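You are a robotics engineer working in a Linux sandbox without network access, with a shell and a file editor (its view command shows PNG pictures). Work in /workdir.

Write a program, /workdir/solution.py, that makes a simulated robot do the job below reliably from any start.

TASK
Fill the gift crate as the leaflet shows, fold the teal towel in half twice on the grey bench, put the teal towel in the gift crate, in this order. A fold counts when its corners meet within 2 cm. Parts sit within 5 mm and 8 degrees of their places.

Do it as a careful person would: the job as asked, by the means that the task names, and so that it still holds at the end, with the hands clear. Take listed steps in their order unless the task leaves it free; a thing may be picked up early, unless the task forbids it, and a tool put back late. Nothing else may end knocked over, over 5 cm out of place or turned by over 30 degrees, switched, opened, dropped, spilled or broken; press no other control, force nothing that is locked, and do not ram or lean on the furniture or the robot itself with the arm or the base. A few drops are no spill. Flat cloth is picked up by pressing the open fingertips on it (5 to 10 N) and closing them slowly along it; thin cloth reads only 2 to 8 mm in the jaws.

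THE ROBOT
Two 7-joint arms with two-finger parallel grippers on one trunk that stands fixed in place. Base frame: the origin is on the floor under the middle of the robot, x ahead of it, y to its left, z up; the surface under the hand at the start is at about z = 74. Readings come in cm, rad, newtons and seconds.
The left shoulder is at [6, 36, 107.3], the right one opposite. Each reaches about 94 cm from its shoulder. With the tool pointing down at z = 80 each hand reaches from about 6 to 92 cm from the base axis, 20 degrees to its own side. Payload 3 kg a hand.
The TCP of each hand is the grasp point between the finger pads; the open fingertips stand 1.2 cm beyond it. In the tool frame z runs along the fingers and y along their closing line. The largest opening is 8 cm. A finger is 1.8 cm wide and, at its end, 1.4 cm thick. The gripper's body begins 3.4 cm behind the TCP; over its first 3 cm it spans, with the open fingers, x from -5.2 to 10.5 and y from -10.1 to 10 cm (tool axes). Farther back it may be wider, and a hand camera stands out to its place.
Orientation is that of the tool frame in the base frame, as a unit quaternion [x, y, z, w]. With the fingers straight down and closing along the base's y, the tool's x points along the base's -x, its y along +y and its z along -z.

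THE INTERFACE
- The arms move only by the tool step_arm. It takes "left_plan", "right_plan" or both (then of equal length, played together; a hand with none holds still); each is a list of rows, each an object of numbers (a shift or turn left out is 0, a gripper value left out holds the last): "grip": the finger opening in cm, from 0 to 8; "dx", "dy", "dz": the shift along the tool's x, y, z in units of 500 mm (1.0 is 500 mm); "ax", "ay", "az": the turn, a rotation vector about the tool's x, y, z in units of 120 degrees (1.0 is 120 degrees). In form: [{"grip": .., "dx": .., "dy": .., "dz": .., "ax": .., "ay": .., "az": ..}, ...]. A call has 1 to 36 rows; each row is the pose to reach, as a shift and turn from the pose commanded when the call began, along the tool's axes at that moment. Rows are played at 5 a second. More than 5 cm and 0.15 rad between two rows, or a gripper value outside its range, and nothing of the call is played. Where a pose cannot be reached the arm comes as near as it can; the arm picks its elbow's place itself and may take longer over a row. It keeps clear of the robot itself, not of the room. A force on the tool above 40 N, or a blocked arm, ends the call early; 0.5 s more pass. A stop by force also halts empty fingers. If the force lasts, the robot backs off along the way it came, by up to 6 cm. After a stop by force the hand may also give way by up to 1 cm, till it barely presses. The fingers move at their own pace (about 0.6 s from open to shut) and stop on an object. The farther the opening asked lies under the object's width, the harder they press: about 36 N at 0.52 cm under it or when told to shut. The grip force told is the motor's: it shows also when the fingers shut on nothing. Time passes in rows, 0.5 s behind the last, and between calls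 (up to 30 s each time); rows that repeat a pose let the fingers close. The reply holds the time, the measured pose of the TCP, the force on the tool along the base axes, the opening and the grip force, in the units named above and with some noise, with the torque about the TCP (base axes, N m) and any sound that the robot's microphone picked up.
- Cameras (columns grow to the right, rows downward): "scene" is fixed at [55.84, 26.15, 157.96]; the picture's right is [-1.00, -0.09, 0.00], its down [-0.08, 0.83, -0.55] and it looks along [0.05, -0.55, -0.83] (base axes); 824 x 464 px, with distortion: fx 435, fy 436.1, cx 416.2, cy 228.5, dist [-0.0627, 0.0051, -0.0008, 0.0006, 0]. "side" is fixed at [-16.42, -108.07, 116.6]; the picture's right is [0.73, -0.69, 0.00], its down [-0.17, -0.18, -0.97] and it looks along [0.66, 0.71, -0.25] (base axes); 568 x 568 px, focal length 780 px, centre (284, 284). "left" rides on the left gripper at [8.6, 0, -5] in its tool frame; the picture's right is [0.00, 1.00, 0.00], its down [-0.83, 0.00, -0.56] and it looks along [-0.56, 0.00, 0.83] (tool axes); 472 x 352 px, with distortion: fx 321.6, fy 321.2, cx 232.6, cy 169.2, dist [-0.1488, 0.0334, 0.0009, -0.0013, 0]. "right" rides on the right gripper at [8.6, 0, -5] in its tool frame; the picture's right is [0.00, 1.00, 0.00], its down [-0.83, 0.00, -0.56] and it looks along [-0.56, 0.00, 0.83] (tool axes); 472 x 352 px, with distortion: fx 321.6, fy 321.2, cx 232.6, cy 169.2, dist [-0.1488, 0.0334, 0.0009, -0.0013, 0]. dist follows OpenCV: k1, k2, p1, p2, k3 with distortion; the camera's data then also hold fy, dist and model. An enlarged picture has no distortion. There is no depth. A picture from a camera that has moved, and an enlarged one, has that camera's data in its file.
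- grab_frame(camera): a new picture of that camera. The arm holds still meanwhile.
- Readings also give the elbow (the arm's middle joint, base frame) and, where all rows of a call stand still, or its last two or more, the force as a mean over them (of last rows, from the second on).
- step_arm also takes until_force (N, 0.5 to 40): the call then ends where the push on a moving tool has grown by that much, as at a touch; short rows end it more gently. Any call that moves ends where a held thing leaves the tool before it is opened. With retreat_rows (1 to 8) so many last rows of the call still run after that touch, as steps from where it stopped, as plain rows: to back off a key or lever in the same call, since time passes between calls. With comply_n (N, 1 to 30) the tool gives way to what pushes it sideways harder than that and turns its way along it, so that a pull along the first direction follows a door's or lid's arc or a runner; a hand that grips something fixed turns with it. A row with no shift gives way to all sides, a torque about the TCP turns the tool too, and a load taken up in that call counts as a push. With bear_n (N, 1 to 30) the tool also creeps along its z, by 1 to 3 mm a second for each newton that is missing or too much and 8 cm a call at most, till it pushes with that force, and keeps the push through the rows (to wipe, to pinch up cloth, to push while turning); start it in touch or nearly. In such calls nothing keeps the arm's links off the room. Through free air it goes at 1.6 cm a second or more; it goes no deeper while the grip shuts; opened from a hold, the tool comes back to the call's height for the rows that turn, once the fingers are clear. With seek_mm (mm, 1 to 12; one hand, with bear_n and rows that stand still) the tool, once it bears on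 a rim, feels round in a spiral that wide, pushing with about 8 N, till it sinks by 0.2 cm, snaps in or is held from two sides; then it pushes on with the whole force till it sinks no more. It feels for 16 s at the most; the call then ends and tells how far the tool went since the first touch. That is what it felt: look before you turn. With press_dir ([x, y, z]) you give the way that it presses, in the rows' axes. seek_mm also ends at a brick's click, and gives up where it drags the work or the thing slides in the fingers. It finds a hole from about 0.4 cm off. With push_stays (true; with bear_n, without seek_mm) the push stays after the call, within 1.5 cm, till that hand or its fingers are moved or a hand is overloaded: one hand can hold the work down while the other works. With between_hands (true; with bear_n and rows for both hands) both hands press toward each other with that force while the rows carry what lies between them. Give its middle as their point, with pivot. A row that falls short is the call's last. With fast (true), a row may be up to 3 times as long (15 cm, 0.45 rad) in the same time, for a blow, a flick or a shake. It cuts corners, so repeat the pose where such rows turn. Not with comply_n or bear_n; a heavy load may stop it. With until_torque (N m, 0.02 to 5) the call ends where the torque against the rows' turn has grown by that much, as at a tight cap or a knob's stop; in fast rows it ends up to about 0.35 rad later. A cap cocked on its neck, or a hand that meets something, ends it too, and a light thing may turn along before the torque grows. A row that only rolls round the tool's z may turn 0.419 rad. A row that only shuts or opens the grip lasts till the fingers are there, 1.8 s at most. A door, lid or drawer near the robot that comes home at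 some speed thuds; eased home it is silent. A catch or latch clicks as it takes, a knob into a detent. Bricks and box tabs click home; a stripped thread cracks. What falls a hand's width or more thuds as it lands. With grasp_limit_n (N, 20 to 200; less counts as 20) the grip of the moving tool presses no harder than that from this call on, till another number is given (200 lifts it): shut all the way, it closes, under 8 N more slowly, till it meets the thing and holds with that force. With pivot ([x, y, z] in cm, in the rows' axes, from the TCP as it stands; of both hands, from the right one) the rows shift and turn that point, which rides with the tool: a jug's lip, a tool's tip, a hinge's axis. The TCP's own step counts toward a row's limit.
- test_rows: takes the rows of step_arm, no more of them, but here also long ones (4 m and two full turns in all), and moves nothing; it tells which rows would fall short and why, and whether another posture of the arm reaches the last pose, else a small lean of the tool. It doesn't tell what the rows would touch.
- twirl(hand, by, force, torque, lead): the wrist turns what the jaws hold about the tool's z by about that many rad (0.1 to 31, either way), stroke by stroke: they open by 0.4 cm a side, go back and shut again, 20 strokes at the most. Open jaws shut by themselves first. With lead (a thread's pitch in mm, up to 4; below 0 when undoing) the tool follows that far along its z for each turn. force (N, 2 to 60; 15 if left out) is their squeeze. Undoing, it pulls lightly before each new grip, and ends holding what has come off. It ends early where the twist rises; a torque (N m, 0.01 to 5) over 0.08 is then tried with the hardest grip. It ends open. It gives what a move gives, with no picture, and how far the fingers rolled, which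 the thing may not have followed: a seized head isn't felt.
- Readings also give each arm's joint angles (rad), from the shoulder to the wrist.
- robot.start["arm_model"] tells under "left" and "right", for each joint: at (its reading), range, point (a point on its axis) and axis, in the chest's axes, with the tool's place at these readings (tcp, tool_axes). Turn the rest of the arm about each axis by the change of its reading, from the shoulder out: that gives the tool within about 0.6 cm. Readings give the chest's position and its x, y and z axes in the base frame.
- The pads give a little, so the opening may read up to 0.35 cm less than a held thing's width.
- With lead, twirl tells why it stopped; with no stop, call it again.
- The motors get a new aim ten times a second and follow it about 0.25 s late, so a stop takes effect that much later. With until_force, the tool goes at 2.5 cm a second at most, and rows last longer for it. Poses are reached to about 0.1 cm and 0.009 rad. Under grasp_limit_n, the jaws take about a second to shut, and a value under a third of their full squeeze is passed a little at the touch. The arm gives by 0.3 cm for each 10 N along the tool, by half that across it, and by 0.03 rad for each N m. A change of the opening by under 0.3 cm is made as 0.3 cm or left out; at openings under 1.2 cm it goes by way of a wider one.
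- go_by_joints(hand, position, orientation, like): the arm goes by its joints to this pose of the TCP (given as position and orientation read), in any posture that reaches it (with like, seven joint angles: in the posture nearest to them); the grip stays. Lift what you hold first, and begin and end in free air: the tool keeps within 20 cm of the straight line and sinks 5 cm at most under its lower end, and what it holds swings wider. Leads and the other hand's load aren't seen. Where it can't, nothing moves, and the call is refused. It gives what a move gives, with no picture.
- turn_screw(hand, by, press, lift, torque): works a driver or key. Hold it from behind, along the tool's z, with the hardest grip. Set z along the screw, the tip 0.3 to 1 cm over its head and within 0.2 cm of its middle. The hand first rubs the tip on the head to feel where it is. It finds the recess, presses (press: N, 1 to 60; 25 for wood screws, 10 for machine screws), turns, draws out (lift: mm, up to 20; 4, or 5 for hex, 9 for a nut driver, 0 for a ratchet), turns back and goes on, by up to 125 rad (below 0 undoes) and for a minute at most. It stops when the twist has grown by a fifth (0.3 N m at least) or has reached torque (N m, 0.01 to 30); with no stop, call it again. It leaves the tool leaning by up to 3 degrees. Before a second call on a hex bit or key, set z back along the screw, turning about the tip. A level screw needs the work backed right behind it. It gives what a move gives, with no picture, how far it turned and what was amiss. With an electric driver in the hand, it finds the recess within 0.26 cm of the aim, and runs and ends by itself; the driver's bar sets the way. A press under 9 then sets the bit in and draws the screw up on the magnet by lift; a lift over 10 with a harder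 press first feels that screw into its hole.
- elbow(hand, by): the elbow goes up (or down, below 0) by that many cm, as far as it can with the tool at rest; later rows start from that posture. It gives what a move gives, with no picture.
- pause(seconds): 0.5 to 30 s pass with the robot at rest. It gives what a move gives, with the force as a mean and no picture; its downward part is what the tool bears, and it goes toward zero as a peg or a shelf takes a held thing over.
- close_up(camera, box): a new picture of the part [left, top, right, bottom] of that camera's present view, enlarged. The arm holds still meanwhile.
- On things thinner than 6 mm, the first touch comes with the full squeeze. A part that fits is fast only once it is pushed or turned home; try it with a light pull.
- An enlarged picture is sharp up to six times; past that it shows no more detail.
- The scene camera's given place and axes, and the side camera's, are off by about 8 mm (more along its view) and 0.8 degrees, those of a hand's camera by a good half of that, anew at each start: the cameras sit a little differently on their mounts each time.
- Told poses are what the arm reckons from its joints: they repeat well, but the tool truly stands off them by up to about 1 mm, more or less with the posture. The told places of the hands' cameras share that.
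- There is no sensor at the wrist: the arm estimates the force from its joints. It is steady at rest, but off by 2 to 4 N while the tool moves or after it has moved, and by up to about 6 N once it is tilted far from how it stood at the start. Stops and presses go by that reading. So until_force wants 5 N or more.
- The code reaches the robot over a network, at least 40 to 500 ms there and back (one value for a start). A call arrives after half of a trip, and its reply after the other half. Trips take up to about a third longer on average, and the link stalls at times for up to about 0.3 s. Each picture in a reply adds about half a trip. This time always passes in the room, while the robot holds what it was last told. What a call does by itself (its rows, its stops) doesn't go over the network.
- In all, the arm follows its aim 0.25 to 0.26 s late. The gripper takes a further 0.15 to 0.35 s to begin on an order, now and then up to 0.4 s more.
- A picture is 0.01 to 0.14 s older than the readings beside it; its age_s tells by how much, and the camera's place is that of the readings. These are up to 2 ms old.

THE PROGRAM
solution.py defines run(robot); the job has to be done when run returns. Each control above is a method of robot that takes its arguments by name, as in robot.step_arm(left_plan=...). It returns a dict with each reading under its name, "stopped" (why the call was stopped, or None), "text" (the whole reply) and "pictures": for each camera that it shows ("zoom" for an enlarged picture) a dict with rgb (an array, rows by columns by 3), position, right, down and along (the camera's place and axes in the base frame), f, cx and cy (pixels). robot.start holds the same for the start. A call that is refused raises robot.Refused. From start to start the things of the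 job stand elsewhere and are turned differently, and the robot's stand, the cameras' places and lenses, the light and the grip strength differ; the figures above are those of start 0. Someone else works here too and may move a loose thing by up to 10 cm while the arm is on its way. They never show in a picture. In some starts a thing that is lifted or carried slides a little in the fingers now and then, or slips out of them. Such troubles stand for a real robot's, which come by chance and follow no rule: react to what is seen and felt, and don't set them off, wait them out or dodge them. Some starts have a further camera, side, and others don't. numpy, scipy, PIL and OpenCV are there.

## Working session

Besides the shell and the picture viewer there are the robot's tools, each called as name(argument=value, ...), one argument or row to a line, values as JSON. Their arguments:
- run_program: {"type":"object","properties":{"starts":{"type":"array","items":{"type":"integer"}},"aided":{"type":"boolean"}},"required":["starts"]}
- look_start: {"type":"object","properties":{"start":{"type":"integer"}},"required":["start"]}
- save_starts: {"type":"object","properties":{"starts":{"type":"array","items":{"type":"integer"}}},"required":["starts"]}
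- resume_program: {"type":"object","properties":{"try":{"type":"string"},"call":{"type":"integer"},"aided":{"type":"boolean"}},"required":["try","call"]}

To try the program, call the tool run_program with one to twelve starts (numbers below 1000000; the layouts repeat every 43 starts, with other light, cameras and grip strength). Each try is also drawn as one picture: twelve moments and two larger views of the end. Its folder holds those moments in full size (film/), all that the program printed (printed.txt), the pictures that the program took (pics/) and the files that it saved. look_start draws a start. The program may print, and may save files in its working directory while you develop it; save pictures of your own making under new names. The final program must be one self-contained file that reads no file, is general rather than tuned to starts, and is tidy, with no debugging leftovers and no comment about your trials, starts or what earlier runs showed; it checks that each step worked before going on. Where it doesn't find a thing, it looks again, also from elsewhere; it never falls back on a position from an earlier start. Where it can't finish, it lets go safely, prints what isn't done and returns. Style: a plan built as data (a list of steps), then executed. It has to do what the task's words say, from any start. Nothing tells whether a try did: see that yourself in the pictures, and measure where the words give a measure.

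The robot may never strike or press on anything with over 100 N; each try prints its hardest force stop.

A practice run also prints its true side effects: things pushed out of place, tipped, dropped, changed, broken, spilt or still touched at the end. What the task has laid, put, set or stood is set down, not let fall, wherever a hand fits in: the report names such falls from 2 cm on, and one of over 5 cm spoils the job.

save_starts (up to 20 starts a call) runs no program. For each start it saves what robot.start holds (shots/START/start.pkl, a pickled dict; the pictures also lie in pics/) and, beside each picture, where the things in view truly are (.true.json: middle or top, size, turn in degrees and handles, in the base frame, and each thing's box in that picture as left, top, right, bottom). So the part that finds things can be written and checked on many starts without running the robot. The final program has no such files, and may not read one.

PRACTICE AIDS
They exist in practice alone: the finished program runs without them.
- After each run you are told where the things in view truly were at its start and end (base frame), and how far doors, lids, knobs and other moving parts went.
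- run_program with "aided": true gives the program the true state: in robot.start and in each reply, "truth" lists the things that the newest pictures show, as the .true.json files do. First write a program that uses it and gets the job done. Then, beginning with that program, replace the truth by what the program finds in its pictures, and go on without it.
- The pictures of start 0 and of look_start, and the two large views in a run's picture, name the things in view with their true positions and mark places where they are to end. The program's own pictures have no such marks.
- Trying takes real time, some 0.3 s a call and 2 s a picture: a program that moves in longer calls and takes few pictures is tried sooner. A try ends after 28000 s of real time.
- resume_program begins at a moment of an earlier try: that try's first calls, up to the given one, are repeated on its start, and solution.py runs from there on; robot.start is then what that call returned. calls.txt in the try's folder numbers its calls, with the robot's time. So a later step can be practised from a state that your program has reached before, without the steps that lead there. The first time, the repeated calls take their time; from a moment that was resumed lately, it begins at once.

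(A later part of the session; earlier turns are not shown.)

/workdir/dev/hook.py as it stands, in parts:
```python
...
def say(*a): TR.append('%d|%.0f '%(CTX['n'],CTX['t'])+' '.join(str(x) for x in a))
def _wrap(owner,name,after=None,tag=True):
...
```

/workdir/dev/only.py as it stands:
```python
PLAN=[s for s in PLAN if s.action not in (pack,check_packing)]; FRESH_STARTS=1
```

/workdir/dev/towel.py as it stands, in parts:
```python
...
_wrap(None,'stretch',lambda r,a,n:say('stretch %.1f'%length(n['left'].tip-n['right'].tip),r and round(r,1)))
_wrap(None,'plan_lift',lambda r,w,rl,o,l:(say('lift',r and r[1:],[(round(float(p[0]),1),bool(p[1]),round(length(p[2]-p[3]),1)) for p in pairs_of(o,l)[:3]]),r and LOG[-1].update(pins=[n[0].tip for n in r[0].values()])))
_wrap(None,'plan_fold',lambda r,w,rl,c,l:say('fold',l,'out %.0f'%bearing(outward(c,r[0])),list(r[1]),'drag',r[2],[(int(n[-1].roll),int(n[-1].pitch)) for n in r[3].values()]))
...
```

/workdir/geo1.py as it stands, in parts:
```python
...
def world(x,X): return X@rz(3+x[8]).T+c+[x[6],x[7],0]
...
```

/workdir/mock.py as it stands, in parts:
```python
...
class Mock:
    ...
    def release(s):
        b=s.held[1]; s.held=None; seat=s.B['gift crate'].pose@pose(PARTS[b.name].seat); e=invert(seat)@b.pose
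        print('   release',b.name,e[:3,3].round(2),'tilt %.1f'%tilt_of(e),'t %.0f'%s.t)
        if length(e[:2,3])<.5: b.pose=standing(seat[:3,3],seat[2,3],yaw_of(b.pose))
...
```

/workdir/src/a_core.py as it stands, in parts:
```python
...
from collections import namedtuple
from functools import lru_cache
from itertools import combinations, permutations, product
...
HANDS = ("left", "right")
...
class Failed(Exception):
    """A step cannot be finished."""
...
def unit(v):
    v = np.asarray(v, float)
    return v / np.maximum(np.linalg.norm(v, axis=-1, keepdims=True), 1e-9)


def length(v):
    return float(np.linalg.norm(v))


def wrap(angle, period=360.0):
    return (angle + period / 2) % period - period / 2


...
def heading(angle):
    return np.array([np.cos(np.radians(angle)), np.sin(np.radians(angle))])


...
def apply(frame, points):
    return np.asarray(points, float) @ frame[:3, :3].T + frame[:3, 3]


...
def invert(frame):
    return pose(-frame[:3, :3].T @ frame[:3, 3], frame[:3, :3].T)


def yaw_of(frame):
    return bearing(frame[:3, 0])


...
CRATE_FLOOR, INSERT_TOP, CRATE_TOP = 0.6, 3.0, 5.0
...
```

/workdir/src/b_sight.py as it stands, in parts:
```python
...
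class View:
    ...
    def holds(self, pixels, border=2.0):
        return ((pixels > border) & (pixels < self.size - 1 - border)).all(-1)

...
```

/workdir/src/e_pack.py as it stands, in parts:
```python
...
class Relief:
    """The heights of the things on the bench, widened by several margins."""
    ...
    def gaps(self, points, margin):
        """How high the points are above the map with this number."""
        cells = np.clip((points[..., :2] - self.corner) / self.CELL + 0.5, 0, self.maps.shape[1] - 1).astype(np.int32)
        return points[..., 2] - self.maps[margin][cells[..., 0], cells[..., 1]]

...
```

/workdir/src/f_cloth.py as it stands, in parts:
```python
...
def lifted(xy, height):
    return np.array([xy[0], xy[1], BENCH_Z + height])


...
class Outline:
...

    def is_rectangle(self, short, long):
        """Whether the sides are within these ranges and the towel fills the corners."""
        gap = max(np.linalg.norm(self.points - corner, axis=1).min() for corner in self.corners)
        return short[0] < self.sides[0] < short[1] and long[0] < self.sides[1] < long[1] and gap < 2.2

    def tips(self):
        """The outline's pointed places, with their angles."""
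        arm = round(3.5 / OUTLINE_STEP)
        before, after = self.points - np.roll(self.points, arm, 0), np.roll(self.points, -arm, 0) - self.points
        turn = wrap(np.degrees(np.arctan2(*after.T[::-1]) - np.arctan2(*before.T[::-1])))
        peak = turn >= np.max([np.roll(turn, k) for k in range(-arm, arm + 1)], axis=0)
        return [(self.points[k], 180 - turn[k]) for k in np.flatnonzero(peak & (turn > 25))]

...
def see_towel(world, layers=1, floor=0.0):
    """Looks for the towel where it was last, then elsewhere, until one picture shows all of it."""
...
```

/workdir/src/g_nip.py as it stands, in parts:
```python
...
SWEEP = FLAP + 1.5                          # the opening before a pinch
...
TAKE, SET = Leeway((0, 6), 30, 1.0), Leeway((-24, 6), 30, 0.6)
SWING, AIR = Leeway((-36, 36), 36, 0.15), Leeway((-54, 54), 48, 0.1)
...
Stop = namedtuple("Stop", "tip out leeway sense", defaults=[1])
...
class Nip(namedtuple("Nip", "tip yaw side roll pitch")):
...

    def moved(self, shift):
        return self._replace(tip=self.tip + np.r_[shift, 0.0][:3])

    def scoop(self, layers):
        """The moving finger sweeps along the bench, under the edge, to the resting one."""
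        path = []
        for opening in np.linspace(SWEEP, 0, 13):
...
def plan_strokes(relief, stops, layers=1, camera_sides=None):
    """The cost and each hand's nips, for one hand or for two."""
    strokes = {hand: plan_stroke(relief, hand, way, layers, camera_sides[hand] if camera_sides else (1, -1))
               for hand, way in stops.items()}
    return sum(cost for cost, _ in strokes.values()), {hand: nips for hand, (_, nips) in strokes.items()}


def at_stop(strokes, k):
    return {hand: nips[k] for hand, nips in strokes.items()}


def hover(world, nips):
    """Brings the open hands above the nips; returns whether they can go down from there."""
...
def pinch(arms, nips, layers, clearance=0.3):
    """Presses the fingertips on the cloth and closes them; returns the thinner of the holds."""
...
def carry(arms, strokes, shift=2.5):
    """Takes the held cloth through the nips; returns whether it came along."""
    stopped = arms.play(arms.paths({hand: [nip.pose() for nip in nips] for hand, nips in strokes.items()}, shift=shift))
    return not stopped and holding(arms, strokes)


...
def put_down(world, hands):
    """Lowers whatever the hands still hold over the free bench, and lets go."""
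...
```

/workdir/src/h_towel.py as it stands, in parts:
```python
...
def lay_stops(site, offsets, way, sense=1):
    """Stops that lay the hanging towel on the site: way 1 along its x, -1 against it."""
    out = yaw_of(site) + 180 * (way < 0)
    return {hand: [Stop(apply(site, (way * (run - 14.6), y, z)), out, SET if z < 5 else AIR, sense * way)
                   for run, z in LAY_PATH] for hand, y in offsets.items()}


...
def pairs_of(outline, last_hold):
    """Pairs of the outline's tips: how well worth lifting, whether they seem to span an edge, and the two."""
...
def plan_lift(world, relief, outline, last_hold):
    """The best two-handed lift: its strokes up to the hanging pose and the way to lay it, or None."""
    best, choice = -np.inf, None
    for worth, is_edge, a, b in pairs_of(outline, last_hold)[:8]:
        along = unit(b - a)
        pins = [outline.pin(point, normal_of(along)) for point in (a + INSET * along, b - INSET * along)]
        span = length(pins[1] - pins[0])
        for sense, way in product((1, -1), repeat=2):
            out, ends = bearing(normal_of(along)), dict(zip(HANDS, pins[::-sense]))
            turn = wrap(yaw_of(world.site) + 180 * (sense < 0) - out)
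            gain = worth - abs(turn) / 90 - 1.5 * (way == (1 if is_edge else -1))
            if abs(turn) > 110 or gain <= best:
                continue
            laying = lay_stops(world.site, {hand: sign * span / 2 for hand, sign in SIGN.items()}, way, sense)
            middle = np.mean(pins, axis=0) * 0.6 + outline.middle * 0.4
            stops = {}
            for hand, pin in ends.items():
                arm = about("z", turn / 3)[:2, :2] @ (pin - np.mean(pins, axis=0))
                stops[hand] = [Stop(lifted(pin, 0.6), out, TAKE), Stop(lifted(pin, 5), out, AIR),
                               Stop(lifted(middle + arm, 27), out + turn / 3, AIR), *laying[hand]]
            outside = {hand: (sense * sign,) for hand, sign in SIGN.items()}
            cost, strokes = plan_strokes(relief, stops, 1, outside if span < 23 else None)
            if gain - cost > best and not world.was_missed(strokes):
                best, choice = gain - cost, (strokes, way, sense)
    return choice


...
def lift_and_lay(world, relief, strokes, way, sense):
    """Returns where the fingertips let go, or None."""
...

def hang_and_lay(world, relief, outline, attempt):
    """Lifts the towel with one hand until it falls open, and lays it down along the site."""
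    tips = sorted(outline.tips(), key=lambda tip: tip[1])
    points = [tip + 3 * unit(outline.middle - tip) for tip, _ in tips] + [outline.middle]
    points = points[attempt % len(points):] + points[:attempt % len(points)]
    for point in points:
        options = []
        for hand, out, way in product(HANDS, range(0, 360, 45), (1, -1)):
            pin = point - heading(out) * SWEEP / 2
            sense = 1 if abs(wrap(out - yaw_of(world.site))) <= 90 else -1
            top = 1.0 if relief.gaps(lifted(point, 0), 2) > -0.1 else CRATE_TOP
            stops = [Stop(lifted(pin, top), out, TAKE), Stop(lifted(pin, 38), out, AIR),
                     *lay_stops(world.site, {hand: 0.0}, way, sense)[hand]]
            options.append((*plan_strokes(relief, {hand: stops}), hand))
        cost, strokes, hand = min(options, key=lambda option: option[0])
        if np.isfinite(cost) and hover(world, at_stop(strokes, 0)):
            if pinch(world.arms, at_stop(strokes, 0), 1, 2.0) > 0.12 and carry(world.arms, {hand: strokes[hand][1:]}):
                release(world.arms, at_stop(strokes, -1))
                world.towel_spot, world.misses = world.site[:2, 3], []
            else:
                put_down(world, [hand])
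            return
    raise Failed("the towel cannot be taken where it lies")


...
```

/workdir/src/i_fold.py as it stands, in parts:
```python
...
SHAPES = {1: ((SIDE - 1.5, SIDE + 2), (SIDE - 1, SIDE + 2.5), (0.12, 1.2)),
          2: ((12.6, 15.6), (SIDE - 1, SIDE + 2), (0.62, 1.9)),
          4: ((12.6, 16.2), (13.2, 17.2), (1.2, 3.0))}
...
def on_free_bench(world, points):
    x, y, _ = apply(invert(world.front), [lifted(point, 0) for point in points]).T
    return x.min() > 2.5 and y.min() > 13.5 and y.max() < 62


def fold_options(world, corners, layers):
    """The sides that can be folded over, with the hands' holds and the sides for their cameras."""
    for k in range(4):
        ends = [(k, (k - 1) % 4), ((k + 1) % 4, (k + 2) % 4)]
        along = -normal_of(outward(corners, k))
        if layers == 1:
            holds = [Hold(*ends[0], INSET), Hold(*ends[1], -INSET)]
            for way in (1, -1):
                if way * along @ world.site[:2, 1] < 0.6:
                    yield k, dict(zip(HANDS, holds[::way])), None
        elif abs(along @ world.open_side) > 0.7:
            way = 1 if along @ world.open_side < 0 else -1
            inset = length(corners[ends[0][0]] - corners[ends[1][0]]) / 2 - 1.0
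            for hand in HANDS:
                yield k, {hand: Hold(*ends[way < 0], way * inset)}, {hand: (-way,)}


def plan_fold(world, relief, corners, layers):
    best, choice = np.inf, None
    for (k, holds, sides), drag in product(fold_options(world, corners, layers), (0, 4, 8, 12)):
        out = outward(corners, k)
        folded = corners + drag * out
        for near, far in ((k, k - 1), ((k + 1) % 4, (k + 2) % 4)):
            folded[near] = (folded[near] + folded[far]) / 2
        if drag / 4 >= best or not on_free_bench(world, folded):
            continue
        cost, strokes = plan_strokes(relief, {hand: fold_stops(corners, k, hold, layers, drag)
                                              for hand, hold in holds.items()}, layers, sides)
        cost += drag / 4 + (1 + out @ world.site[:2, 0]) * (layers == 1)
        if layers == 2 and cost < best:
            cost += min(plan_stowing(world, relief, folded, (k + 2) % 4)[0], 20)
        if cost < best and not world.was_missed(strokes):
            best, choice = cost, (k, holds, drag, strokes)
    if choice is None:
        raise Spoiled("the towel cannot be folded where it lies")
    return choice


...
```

```bash
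cd /workdir && python - <<'E'
def sub(f,a,b):
    s=open(f).read(); assert a in s,(f,a); open(f,'w').write(s.replace(a,b,1))
f='src/i_fold.py'
sub(f,"with the hands' holds and the sides for their cameras.","with the hands' holds.")
sub(f,"yield k, dict(zip(HANDS, holds[::way])), None","yield k, dict(zip(HANDS, holds[::way]))")
sub(f,", way * inset)}, {hand: (-way,)}",", way * inset)}")
sub(f,"for (k, holds, sides), drag in","for (k, holds), drag in")
sub(f,"holds.items()}, layers, sides)","holds.items()}, layers)")
f='src/h_towel.py'
s=open(f).read()
a=s.index("def hang_and_lay"); 
s=s[:a]+'''def take_alone(world, relief, points, onward):
    """One hand pinches the towel at the first of the points that it can, and goes on by the easiest of the ways."""
    for point in points:
        top = 1.0 if relief.gaps(lifted(point, 0), 2) > -0.1 else CRATE_TOP
        options = []
        for hand, out in product(HANDS, range(0, 360, 45)):
            pin = point - heading(out) * SWEEP / 2
            options += [(*plan_strokes(relief, {hand: [Stop(lifted(pin, top), out, TAKE), *stops]}), hand)
                        for stops in onward(pin, out)]
        cost, strokes, hand = min(options, key=lambda option: option[0])
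        if np.isfinite(cost) and hover(world, at_stop(strokes, 0)):
            if pinch(world.arms, at_stop(strokes, 0), 1, 2.0) > 0.12 and carry(world.arms, {hand: strokes[hand][1:]}):
                release(world.arms, at_stop(strokes, -1))
                world.towel_spot, world.misses = world.site[:2, 3], []
            else:
                put_down(world, [hand])
            return
    raise Failed("the towel cannot be taken where it lies")


def inner_points(outline):
    """The place deepest inside the outline, then places just inside its tips."""
    ring = outline.points.astype(np.float32)
    grid = [outline.middle + step for step in product(range(-9, 10), repeat=2)]
    deepest = max(grid, key=lambda point: cv2.pointPolygonTest(ring, tuple(point), True))
    return [deepest] + [tip + 3 * unit(deepest - tip) for tip, _ in sorted(outline.tips(), key=lambda tip: tip[1])]


def slide(world, relief, outline, shift):
    """Pulls the towel along the bench as it lies."""
    take_alone(world, relief, inner_points(outline),
               lambda pin, out: [[Stop(lifted(place, 2.5), out, SET) for place in (pin, pin + shift)]])


def hang_and_lay(world, relief, outline, attempt):
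    """Lifts the towel with one hand until it falls open, and lays it down along the site."""
    def onward(pin, out):
        sense = 1 if abs(wrap(out - yaw_of(world.site))) <= 90 else -1
        return [[Stop(lifted(pin, 38), out, AIR), *lay_stops(world.site, {"one": 0.0}, way, sense)["one"]]
                for way in (1, -1)]

    points = inner_points(outline)
    take_alone(world, relief, np.roll(points, -attempt, axis=0), onward)


def better_places(world, outline):
    """Shifts that take the towel to the middle of the site, and into its nearest corner."""
    site, towel = (apply(invert(world.front), points)[:, :2] for points in (
        apply(world.site, [(x, y, 0) for x, y in product((-15, 15), repeat=2)]),
        [lifted(point, 0) for point in outline.points]))
    shifts = [world.site[:2, 3] - outline.middle, world.front[:2, :2] @ (site.min(0) - towel.min(0))]
    return [shift for shift in shifts if length(shift) > 4]


def spread_towel(world):
    """Lifts the towel by two places and lays it out, again and again, until it lies flat."""
    last_hold, world.misses = None, []
    for attempt in range(14):
        outline, _ = see_towel(world)
        if outline.is_rectangle(*SHAPES[1][:2]):
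            return
        relief = Relief(world, None, 12)
        gain, lift = plan_lift(world, relief, outline, last_hold)
        slides = [(plan_lift(world, relief, outline.moved(shift), None)[0] - 3, shift)
                  for shift in better_places(world, outline) if last_hold is None or lift is None]
        better, shift = max(slides, key=lambda option: option[0], default=(-np.inf, None))
        if better > gain and on_free_bench(world, [outline.middle]):
            last_hold = slide(world, relief, outline, shift)
        elif lift is None or attempt % 6 == 5:
            last_hold = hang_and_lay(world, relief, outline, attempt)
        else:
            last_hold = lift_and_lay(world, relief, *lift)
    raise Failed("the towel does not come flat")


'''
s=s.replace('''"""The best two-handed lift: its strokes up to the hanging pose and the way to lay it, or None."""''','''"""What the best two-handed lift promises, and its strokes with the way to lay the towel, or None."""''').replace("    return choice\n","    return best, choice\n")
open(f,'w').write(s)
sub('src/f_cloth.py',"    def is_rectangle(",'''    def moved(self, shift):
        twin = copy(self)
        twin.points, twin.corners, twin.middle = self.points + shift, self.corners + shift, self.middle + shift
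        return twin

    def is_rectangle(''')
sub('src/a_core.py',"from functools","from copy import copy\nfrom functools")
s=open('dev/towel.py').read()
a=s.index("_wrap(None,'plan_lift'"); b=s.index("\n",a)
s=s[:a]+"""def _pl(r,w,rl,o,l):
    if o.points is LOG[-1].get('outline'):
        say('lift %.1f'%r[0],r[1] and r[1][1:],[(round(float(p[0]),1),int(p[1]),round(length(p[2]-p[3]),1)) for p in pairs_of(o,l)[:3]])
        if r[1]: LOG[-1].update(pins=[n[0].tip for n in r[1][0].values()])
_wrap(None,'plan_lift',_pl)
_wrap(None,'slide',lambda r,w,rl,o,s:say('  slid',s))"""+s[b:]
open('dev/towel.py','w').write(s)
E
./build.sh dev/hook.py dev/towel.py dev/only.py && for s in 11; do python mock.py $s | head -8; sed -n '15,34p' trace.txt | cut -c1-150; done; for s in 17 33 29; do python mock.py $s | tail -2;  grep -E "site|lift|slid|hung|fold [12]|SHORT|Error" trace.txt | head -9 | cut -c1-150; done
```

```text
   cloth 1 [68.97 17.36] t 100
   cloth 2 [63.96 17.5 ] t 161
   cloth 3 [72.25 17.45] t 206
   cloth 4 [73.17 24.99] t 235
   cloth 5 [ 53.61 -19.18] t 273
calls 136 pics 33 21s
82|173 fold 1 out -180 ['left', 'right'] drag 0 [(0, 0), (-12, 6)]
86|180 sight moved [0.   0.05 0.   0.  ] err [-49.13 -32.34 -49.13  -2.71]
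90|193 pinch [('left', 0.5, 75.87, 0, 0, -82), ('right', 0.5, 75.87, 0, 0, 49)]
93|200 sight moved [-0.   -0.   -0.05 -0.  ] err [-78.68 -32.31 -78.68  -2.73]
101|218 see L2 area 395 [13.6 29.6] gap 0.3 open 0 top 0 LOG 25
101|218 RESULT fold1 [0. 0.] [0. 0.] z [0. 0.] [0. 0.]
101|218 fold 2 out -90 ['left'] drag 0 [(0, 0)]
103|221 sight moved [-0.1 -0.1] err [-78.97  -2.59]
107|228 pinch [('left', 0.9, 76.22, 0, 0, 23)]
109|232 sight moved [-0. -0.] err [-78.92 -32.14]
115|240 see L4 area 196 [13.28 14.96] gap 0.2 open 0 top 0 LOG 28
115|240 RESULT fold2 max 0.00 [0. 0.] [0. 0.] [0. 0.] z [0. 0. 0. 0.] 
120|247   RELOCATED crate
123|252 sight moved [0.05 0.15] err [-66.29 -32.64]
127|259 pinch [('left', 1.5, 76.76, 0, 0, 6)]
135|282 see L4 area 188 [12.96 14.64] gap 0.2 open 0 top 0 LOG 32
135|282 RESULT crate max 0.00 [0. 0.] [0. 0.] [0. 0.] z [0. 0. 0. 0.] [-6.55  0.43]
136|284 end
Stopped: the towel does not come flat. Not done: spread the towel; fold the towel in half; fold it in half again; put the towel in the crate; check the towel in the crate
calls 315 pics 58 48s
36|44 site [18. 37.] 0 front [ 56.3  -19.58] 1.5 [True, True]
38|46 lift -inf None [(9.2, 0, 23.1)]
47|71   hung
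50|74 lift 14.8 (-1, -1) [(18.2, 1, 29.1), (18.1, 1, 29.3), (10.3, 0, 36.3)]
71|136 fold 1 out -178 ['left', 'right'] drag 8 [(0, 0), (-12, 12)]
90|183 fold 2 out 92 ['left'] drag 0 [(0, 0)]
148|273 lift -inf None []
157|299   hung
160|302 lift -inf None []
Stopped: the towel cannot be folded where it lies. Not done: fold the towel in half; fold it in half again; put the towel in the crate; check the towel in the crate
calls 72 pics 23 22s
21|29   SHORT []
22|29   SHORT []
26|34   SHORT []
27|34   SHORT []
39|49 site [18. 30.] -90 front [53.79 19.55] 44.0 [True, True]
41|51 lift -inf None [(9.2, 0, 22.9)]
50|75   hung
53|78 lift -inf None [(18.2, 1, 29.4), (18.2, 1, 29.2), (10.3, 0, 36.4)]
62|104   hung

calls 44 pics 18 14s
36|46 site [23. 37.] 0 front [25.81  5.5 ] -0.0 [True, True]
38|48 lift -inf None [(9.1, 0, 22.9)]
    last_hold = slide(world, relief, outline, shift)
  File "/workdir/solution.py", line 1939, in slide
               lambda pin, out: [[Stop(lifted(place, 2.5), out, SET) for place in (pin, pin + shift)]])
AttributeError: 'Mock' object has no attribute 'before'
```

```bash
cd /workdir && wc -l src/*.py dev/*.py && cat src/a_core.py src/c_arms.py
```

```text
   301 src/a_core.py
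   383 src/b_sight.py
   162 src/c_arms.py
   264 src/d_world.py
   381 src/e_pack.py
   146 src/f_cloth.py
   147 src/g_nip.py
   199 src/h_towel.py
   200 src/i_fold.py
    31 src/z_run.py
    60 dev/aid1.py
    12 dev/drop.py
    24 dev/e1.py
    13 dev/e10.py
    28 dev/e11.py
    11 dev/e12.py
    28 dev/e13.py
    31 dev/e14.py
    16 dev/e15.py
    16 dev/e16.py
    20 dev/e17.py
    19 dev/e18.py
    13 dev/e2.py
    18 dev/e3.py
    21 dev/e4.py
     9 dev/e5.py
    20 dev/e6.py
     6 dev/e7.py
    12 dev/e8.py
    16 dev/e9.py
    59 dev/hook.py
     1 dev/only.py
     7 dev/t1.py
    43 dev/towel.py
   136 dev/x0.py
    28 dev/x1.py
  2881 total
"""Fills the gift crate, folds the teal towel twice and lays it in the crate.

Lengths are in cm, angles in degrees, and poses are 4 x 4 matrices in the base frame.
"""
from collections import namedtuple
from copy import copy
from functools import lru_cache
from itertools import combinations, permutations, product

import cv2
import numpy as np
from scipy.spatial.transform import Rotation

BENCH_Z = 74.0
HANDS = ("left", "right")
SHOULDER = {"left": np.array([6.0, 36.0, 107.3]), "right": np.array([6.0, -36.0, 107.3])}
UP = np.array([0.0, 0.0, 1.0])
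FINGERS_DOWN = np.diag([-1.0, 1.0, -1.0])
TIP = 1.2                                   # fingertips beyond the TCP
LENS = np.array([8.6, 0.0, -5.0])           # hand camera, tool frame


class Failed(Exception):
    """A step cannot be finished."""


# ---------------------------------------------------------------- geometry

def unit(v):
    v = np.asarray(v, float)
    return v / np.maximum(np.linalg.norm(v, axis=-1, keepdims=True), 1e-9)


def length(v):
    return float(np.linalg.norm(v))


def wrap(angle, period=360.0):
    return (angle + period / 2) % period - period / 2


def bearing(v):
    return float(np.degrees(np.arctan2(v[1], v[0])))


def heading(angle):
    return np.array([np.cos(np.radians(angle)), np.sin(np.radians(angle))])


def spin(vector):
    """Rotation matrix of a rotation vector in rad."""
    return cv2.Rodrigues(np.asarray(vector, float))[0]


def spin_vector(matrix):
    return Rotation.from_matrix(matrix).as_rotvec()


def about(axis, angle):
    return spin(np.eye(3)["xyz".index(axis)] * np.radians(angle))


def pose(position=(0, 0, 0), axes=np.eye(3)):
    out = np.eye(4)
    out[:3, :3], out[:3, 3] = axes, position
    return out


def standing(xy, z, yaw):
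    return pose([xy[0], xy[1], z], about("z", yaw))


def tool_axes(yaw, pitch=0.0, roll=0.0):
    """Fingers down with the camera looking toward yaw; pitch leans the fingers that way."""
    return about("z", yaw) @ about("y", -pitch) @ about("x", roll) @ FINGERS_DOWN


def shifted(frame, shift):
    return pose(frame[:3, 3] + shift, frame[:3, :3])


def at_height(frame, z):
    return shifted(frame, UP * (z - frame[2, 3]))


def apply(frame, points):
    return np.asarray(points, float) @ frame[:3, :3].T + frame[:3, 3]


def apply_each(frames, points):
    return points @ frames[:, :3, :3].transpose(0, 2, 1) + frames[:, None, :3, 3]


def invert(frame):
    return pose(-frame[:3, :3].T @ frame[:3, 3], frame[:3, :3].T)


def yaw_of(frame):
    return bearing(frame[:3, 0])


def tilt_of(frame):
    return float(np.degrees(np.arccos(np.clip(frame[2, 2], -1, 1))))


# ---------------------------------------------------------------- shapes of the things

Solid = namedtuple("Solid", "round centre half colour bevel")


def box(x, y, z, colour):
    span = np.sort(np.array([x, y, z], float), axis=1)
    return Solid(False, span.mean(1), (span[:, 1] - span[:, 0]) / 2, colour, 0.0)


def cylinder(radius, z, colour, bevel=0.0, at=(0.0, 0.0)):
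    return Solid(True, np.array([*at, (z[0] + z[1]) / 2]),
                 np.array([radius, radius, (z[1] - z[0]) / 2]), colour, bevel)


def carton(thick, wide, tall, colour):
    return [box((-thick / 2, thick / 2), (-wide / 2, wide / 2), (0, tall), colour)]


def bottle(colour):
    return [cylinder(1.6, (0, 5.5), colour, 0.25), cylinder(1.6, (5.5, 7.15), colour, 0.9),
            cylinder(1.1, (7.15, 8.8), "cap", 0.15)]


class Body:
    """A rigid thing made of boxes and cylinders; its origin is the middle of its underside."""

    def __init__(self, name, solids, frame=None, rims=()):
        self.name, self.solids, self.pose, self.rims = name, solids, frame, list(rims)
        self.round = solids[0].round
        self.half = solids[0].half
        self.height = max(s.centre[2] + s.half[2] for s in solids)

    def at(self, frame):
        return Body(self.name, self.solids, frame, self.rims)

    @property
    def middle(self):
        return apply(self.pose, UP * self.height / 2)

    def turned(self, axes):
        """The pose after a turn about the middle, given in the body's own axes."""
        return self.pose @ pose(UP * self.height / 2, axes) @ pose(-UP * self.height / 2)

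    def distance(self, points):
        """Signed distance of the points from the surface."""
        local = apply(invert(self.pose), points)
        nearest = np.inf
        for solid in self.solids:
            p = np.abs(local - solid.centre)
            if solid.round:
                q = np.stack([np.hypot(p[..., 0], p[..., 1]), p[..., 2]], -1) - solid.half[1:]
            else:
                q = p - solid.half
            outside = np.linalg.norm(np.maximum(q, 0), axis=-1)
            nearest = np.minimum(nearest, outside + np.minimum(q.max(-1), 0))
        return nearest


# name: solids, place in the crate (x toward the card slot, y to the left), place in the holder
Part = namedtuple("Part", "solids seat stock")
PARTS = {
    "gift card": Part(carton(0.3, 6.0, 9.0, "orange"), (16.6, 0.0, 2.8), (14.8, 0.0)),
    "hand cream jar": Part([cylinder(2.2, (0, 4.4), "pink", 0.25)], (12.48, -7.4, 1.0), (-12.9, 2.7)),
    "lotion bottle": Part(bottle("white"), (12.48, -1.7, 1.0), (3.8, 3.2)),
    "body wash bottle": Part(bottle("black"), (12.48, 3.2, 1.0), (9.5, 0.0)),
    "shampoo bottle": Part(bottle("green"), (12.48, 8.1, 1.0), (3.8, -3.2)),
    "nail brush carton": Part(carton(2.0, 5.6, 5.2, "blue"), (6.47, -7.1, 1.0), (-7.1, -2.5)),
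    "lip balm": Part([cylinder(0.95, (0, 6.6), "red", 0.15)], (6.47, 1.7, 1.0), (-12.9, -4.0)),
    "scent roller": Part([cylinder(0.95, (0, 8.0), "purple", 0.15)], (6.47, -1.9, 1.0), (-7.1, 4.2)),
    "soap carton": Part(carton(2.2, 5.8, 6.2, "yellow"), (6.47, 7.0, 1.0), (-1.9, 0.0)),
}
CARD = "gift card"
SEAM = {"hand cream jar": 1.1, "lip balm": 2.05, "scent roller": 2.0}       # below the top
CRATE_FLOOR, INSERT_TOP, CRATE_TOP = 0.6, 3.0, 5.0
BAY = np.array([[-16.7, -10.5], [3.7, 10.5]])       # the towel's compartment
HOLDER_FLOOR, HOLDER_TOP = 0.4, 1.6


def pocket(part, xy, z, play, colour):
    """The rim of the pocket that takes the part."""
    foot = part.solids[0]
    return Solid(foot.round, np.array([*xy, z]), (foot.half + play) * (1, 1, 0), colour, 0.0)


def make_crate():
    walls = (0, CRATE_TOP)
    solids = [box((-17.3, 15.9), (-11.1, 11.1), (0, CRATE_FLOOR), "wood"),
              box((-17.3, 15.9), (-11.1, -10.5), walls, "wood"),
              box((-17.3, 15.9), (10.5, 11.1), walls, "wood"),
              box((-17.3, -16.7), (-11.1, 11.1), walls, "wood"),
              box((15.3, 15.9), (-11.1, 11.1), walls, "wood"),
              box((15.9, 17.3), (-4.0, 4.0), walls, "wood"),
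              box((3.7, 4.27), (-10.5, 10.5), (0, 3.6), "wood"),
              box((4.27, 15.3), (-10.5, 10.5), (0, INSERT_TOP), "insert")]
    rims = [pocket(part, part.seat[:2], 2.76, 0.08, "insert") for name, part in PARTS.items() if name != CARD]
    return Body("gift crate", solids, rims=rims)


def make_holder():
    solids = [box((-15.85, 15.85), (-5.8, 5.8), (0, HOLDER_TOP), "holder"),
              box((13.85, 15.85), (-5.8, 5.8), (0, 3.4), "holder")]
    rims = [pocket(part, part.stock, HOLDER_TOP, 0.2, "holder") for name, part in PARTS.items() if name != CARD]
    return Body("holder", solids, rims=rims)


def make_hand(opening, frame=np.eye(4), slack=0.0):
    solids = [box((-2.2, 2.2), (-10.1, 10.1), (-5.0, -3.4), "hand"),
              box((-3.2, 3.2), (-10.1, 10.1), (-11.0, -5.0), "hand"),
              box((-5.7, -3.2), (-2.0, 2.0), (-9.2, -4.6), "hand"),
              box((7.2, 11.8), (-1.8, 1.8), (-10.0, -5.2), "hand"),
              box((-4.5, 4.5), (-4.5, 4.5), (-20.0, -11.0), "hand")]
    for side, (z, thick) in product((-1, 1), (((-0.2, TIP), 1.45), ((-1.5, -0.2), 2.0), ((-3.4, -1.5), 2.8))):
        solids.append(box((-0.9, 0.9), (side * opening / 2, side * (opening / 2 + thick)), z, "hand"))
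    if slack:
        solids = [s._replace(half=s.half + slack) for s in solids[5:]]
    return Body("hand", solids, frame)


@lru_cache(None)
def hand_skin(opening):
    """Points on the faces of the hand that can lead a move, in the tool frame."""
    points = []
    for solid in make_hand(opening).solids:
        step = 0.45 if solid.half[0] < 1 else 1.0 if solid.centre[2] > -11 else 1.8
        axes = [np.linspace(-h, h, int(np.ceil(2 * h / step)) + 1) for h in solid.half]
        grid = np.stack(np.meshgrid(*axes), -1).reshape(-1, 3)
        leading = np.isclose(np.abs(grid[:, 0]), solid.half[0]) | np.isclose(grid[:, 2], solid.half[2])
        points.append(grid[leading] + solid.centre)
    return np.vstack(points)


@lru_cache(None)
def skin_of(name):
    """Evenly spread points on a thing's surface with their normals, areas and colours."""
    body = make_crate() if name == "gift crate" else Body(name, PARTS[name].solids)
    step = 2.2 if name == "gift crate" else 0.33 * (body.half[1] * body.height) ** 0.4
    patches = []

    def spread(half):
        count = max(1, round(2 * half / step))
        return (np.arange(count) * 2 + 1 - count) * half / count, 2 * half / count

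    for solid in body.solids:
        (xs, dx), (ys, dy), (zs, dz) = (spread(half) for half in solid.half)
        if solid.round:
            arcs, arc = spread(np.pi * solid.half[0])
            ring = [np.append(heading(np.degrees(a / solid.half[0])), 0) for a in arcs]
            found = [(out * solid.half[0] + UP * z, out, arc * dz) for out, z in product(ring, zs)]
            found += [(np.array([x, y, end * solid.half[2]]), UP * end, dx * dy)
                      for x, y, end in product(xs, ys, (-1, 1)) if np.hypot(x, y) < solid.half[0]]
        else:
            found = []
            for axis, end in product(range(3), (-1, 1)):
                spans = [[end * solid.half[k]] if k == axis else span for k, span in enumerate((xs, ys, zs))]
                area = dx * dy * dz / (dx, dy, dz)[axis]
                found += [(np.array(point), np.eye(3)[axis] * end, area) for point in product(*spans)]
        patches += [(point + solid.centre, normal, area, solid.colour) for point, normal, area in found]
    points, normals, areas, colours = (np.array(column) for column in zip(*patches))
    bare = body.at(np.eye(4)).distance(points + 0.05 * normals) > 0.02
    if name == "gift crate":
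        bare &= normals[:, 2] > 0.5
    return points[bare], normals[bare], areas[bare], colours[bare]


def hit_depth(solid, origin, rays):
    """How far each ray goes until it meets the solid (body frame)."""
    origin = origin - solid.centre
    with np.errstate(all="ignore"):
        a, b = (-solid.half - origin) / rays, (solid.half - origin) / rays
        near, far = np.minimum(a, b), np.maximum(a, b)
        if solid.round:
            square, along = (rays[:, :2] ** 2).sum(1), rays[:, :2] @ origin[:2]
            root = np.sqrt(along ** 2 - square * (origin[:2] @ origin[:2] - solid.half[0] ** 2))
            near[:, :2], far[:, :2] = ((-along - root) / square)[:, None], ((root - along) / square)[:, None]
        enter, leave = near.max(1), far.min(1)
        return np.where((enter < leave) & (enter > 0), enter, np.inf)


def cast(bodies, origin, rays):
    """Depth, colour name and body number (-1: the bench) of what each ray meets first."""
    depth = np.where(rays[:, 2] < -1e-6, (BENCH_Z - origin[2]) / np.minimum(rays[:, 2], -1e-6), 1e3)
    colour, owner = np.full(len(rays), "bench", "U8"), np.full(len(rays), -1)
    for number, body in enumerate(bodies):
        start, local = apply(invert(body.pose), origin), rays @ body.pose[:3, :3]
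        for solid in body.solids:
            way = solid.centre - start
            near = np.flatnonzero((local @ way) ** 2 > way @ way - solid.half @ solid.half)
            if len(near):
                hit = hit_depth(solid, start, local[near])
                first = hit < depth[near]
                near = near[first]
                depth[near], colour[near], owner[near] = hit[first], solid.colour, number
    return depth, colour, owner


# ---------------------------------------------------------------- the arms

ROW_SHIFT, ROW_TURN, MOST_ROWS = 4.0, 0.13, 36
WRIST_RANGE = 145.0
SAFE_Z = BENCH_Z + 17.0                     # an empty hand clears everything from here up


def azimuth(hand, position):
    return bearing(np.asarray(position)[:2] - SHOULDER[hand][:2])


def twist(hand, tools):
    """The yaw of the tool poses, counted from the direction in which the arm reaches."""
    way, axes = tools[..., :2, 3] - SHOULDER[hand][:2], tools[..., :3, :3] @ FINGERS_DOWN
    yaw = np.arctan2(axes[..., 1, 0] - axes[..., 0, 1], axes[..., 0, 0] + axes[..., 1, 1])
    return wrap(np.degrees(yaw - np.arctan2(way[..., 1], way[..., 0])))


def wrist(hand, tools):
    """Where the wrist is for the tool poses: it stands off the tool's axis toward the shoulder."""
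    fingers = tools[..., :3, 2]
    flange = tools[..., :3, 3] - 20.7 * fingers
    way = flange - SHOULDER[hand]
    return flange - 8.8 * unit(way - (way * fingers).sum(-1, keepdims=True) * fingers)


def spare_reach(hand, tools):
    """How much farther the arm could stretch or bend at the tool poses; below 0 it cannot get there."""
    span = np.linalg.norm(wrist(hand, tools) - SHOULDER[hand], axis=-1)
    return np.where(np.abs(twist(hand, tools)) > WRIST_RANGE, -10.0, np.minimum(71.9 - span, span - 19.0))


def coordinates(hand, tool):
    """Position, lean as a rotation vector, and yaw on the side that the wrist can turn to."""
    axis = np.cross(-UP, tool[:3, 2])
    lean = unit(axis) * np.arctan2(length(axis), -tool[2, 2])
    return np.r_[tool[:3, 3], lean, azimuth(hand, tool[:3, 3]) + twist(hand, tool)]


def between(hand, start, goal, count):
    """So many poses on the way to the goal, which is the last."""
    steps = np.linspace(coordinates(hand, start), coordinates(hand, goal), count + 1)[1:]
    return [pose(x[:3], spin(x[3:6]) @ tool_axes(x[6])) for x in steps]


def row_count(hand, start, goal, shift, turn):
    step = coordinates(hand, goal) - coordinates(hand, start)
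    swing = np.hypot(length(step[3:6]), np.radians(step[6]))
    return max(1, int(np.ceil(max(length(step[:3]) / shift, swing / turn))))


def viewpoint(hand, target, distance, turn=0.0, steepest=-20):
    """A tool pose from which the hand's camera sees the target, as steeply as the reach allows."""
    frames = []
    for pitch in (*range(steepest, 31, 10), *range(steepest - 10, -41, -10)):
        axes = tool_axes(azimuth(hand, target) + turn, pitch)
        frame = pose(target - axes @ (unit([-0.48, 0, 0.88]) * distance + LENS), axes)
        frames.append(at_height(frame, max(frame[2, 3], SAFE_Z + 3)))
    return max(frames, key=lambda frame: min(spare_reach(hand, frame), 2.5))


class Arms:
    """Moves the hands along lists of (pose, opening) and keeps the newest readings."""

    def __init__(self, robot):
        self.robot, self.readings = robot, dict(robot.start)

    def call(self, control, **arguments):
        reply = getattr(self.robot, control)(**arguments)
        self.readings.update(reply)
        return reply

    def pose(self, hand):
        axes = Rotation.from_quat(self.readings[hand + "_orientation"]).as_matrix()
        return pose(self.readings[hand + "_position"], axes)

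    def width(self, hand):
        return self.readings[hand + "_width"]

    def force(self, hand):
        return np.array(self.readings[hand + "_wrist_force"])

    @staticmethod
    def rows(start, path):
        rows = []
        for frame, opening in path:
            step = invert(start) @ frame
            numbers = np.r_[step[:3, 3] / 50, spin_vector(step[:3, :3]) / np.radians(120)]
            row = dict(zip(("dx", "dy", "dz", "ax", "ay", "az"), numbers.tolist()))
            if opening is not None:
                row["grip"] = float(np.clip(opening, 0, 8))
            rows.append(row)
        return rows

    def paths(self, goals, opening=None, shift=ROW_SHIFT, turn=ROW_TURN):
        """Cuts the hands' equally long lists of goals into short rows that run in step."""
        paths = {hand: [] for hand in goals}
        for leg in range(len(next(iter(goals.values())))):
            ends = {hand: (frames[leg - 1] if leg else self.pose(hand), frames[leg]) for hand, frames in goals.items()}
            count = max(row_count(hand, *pair, shift, turn) for hand, pair in ends.items())
            for hand, pair in ends.items():
                paths[hand] += [(frame, opening) for frame in between(hand, *pair, count)]
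        return paths

    def play(self, paths, starts=None, **options):
        """Returns None if all rows were played, else why not."""
        starts = starts or {hand: self.pose(hand) for hand in paths}
        for first in range(0, len(next(iter(paths.values()))), MOST_ROWS):
            part = {hand: path[first:first + MOST_ROWS] for hand, path in paths.items()}
            plans = {hand + "_plan": self.rows(starts[hand], path) for hand, path in part.items()}
            reply = self.call("step_arm", **plans, **options)
            if reply["stopped"] or "out of reach" in reply["text"]:
                return reply["stopped"] or "out of reach"
            starts = {hand: path[-1][0] for hand, path in part.items()}
        return None

    def move(self, hand, *frames, opening=None, shift=ROW_SHIFT, **options):
        return self.play(self.paths({hand: frames}, opening, shift), **options)

    def can_reach(self, goals):
        paths = self.paths(goals, shift=40.0, turn=1.2)
        reply = self.robot.test_rows(**{hand + "_plan": self.rows(self.pose(hand), path)
                                        for hand, path in paths.items()})
        return not any("fall short" in key for key in reply)

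    def route(self, hand, goal, z=SAFE_Z, start=None):
        """Up, across and down."""
        start = self.pose(hand) if start is None else start
        rise = [at_height(start, z)] if start[2, 3] < z - 0.5 else []
        over = [at_height(goal, z)] if goal[2, 3] < z - 0.5 else []
        return rise + over + [goal]

    def travel(self, hand, goal, opening=None, z=SAFE_Z):
        """Takes the hand to a pose in free air; returns whether it got there."""
        if self.pose(hand)[2, 3] < z - 3:
            self.move(hand, at_height(self.pose(hand), z))
        if self.move(hand, *self.route(hand, goal, z), opening=opening) == "out of reach" and self.unwind(hand):
            self.move(hand, *self.route(hand, goal, z), opening=opening)
        return length(self.pose(hand)[:3, 3] - goal[:3, 3]) < 1.0

    def unwind(self, hand):
        """Brings the arm, high above the bench, back to its usual posture."""
        place = SHOULDER[hand][:2] + 42 * heading(azimuth(hand, self.pose(hand)[:3, 3]))
        self.move(hand, at_height(self.pose(hand), 114))
        if self.pose(hand)[2, 3] < 105:
            return False
        try:
            self.call("go_by_joints", hand=hand, position=[*place.tolist(), 114.0],
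                      orientation=Rotation.from_matrix(tool_axes(0)).as_quat().tolist(),
                      like=self.robot.start[hand + "_joint angles"])
        except self.robot.Refused:
            return False
        return True

    def grip(self, hand, opening):
        self.play({hand: [(self.pose(hand), opening)]})


def other(hand):
    return HANDS[1 - HANDS.index(hand)]
```

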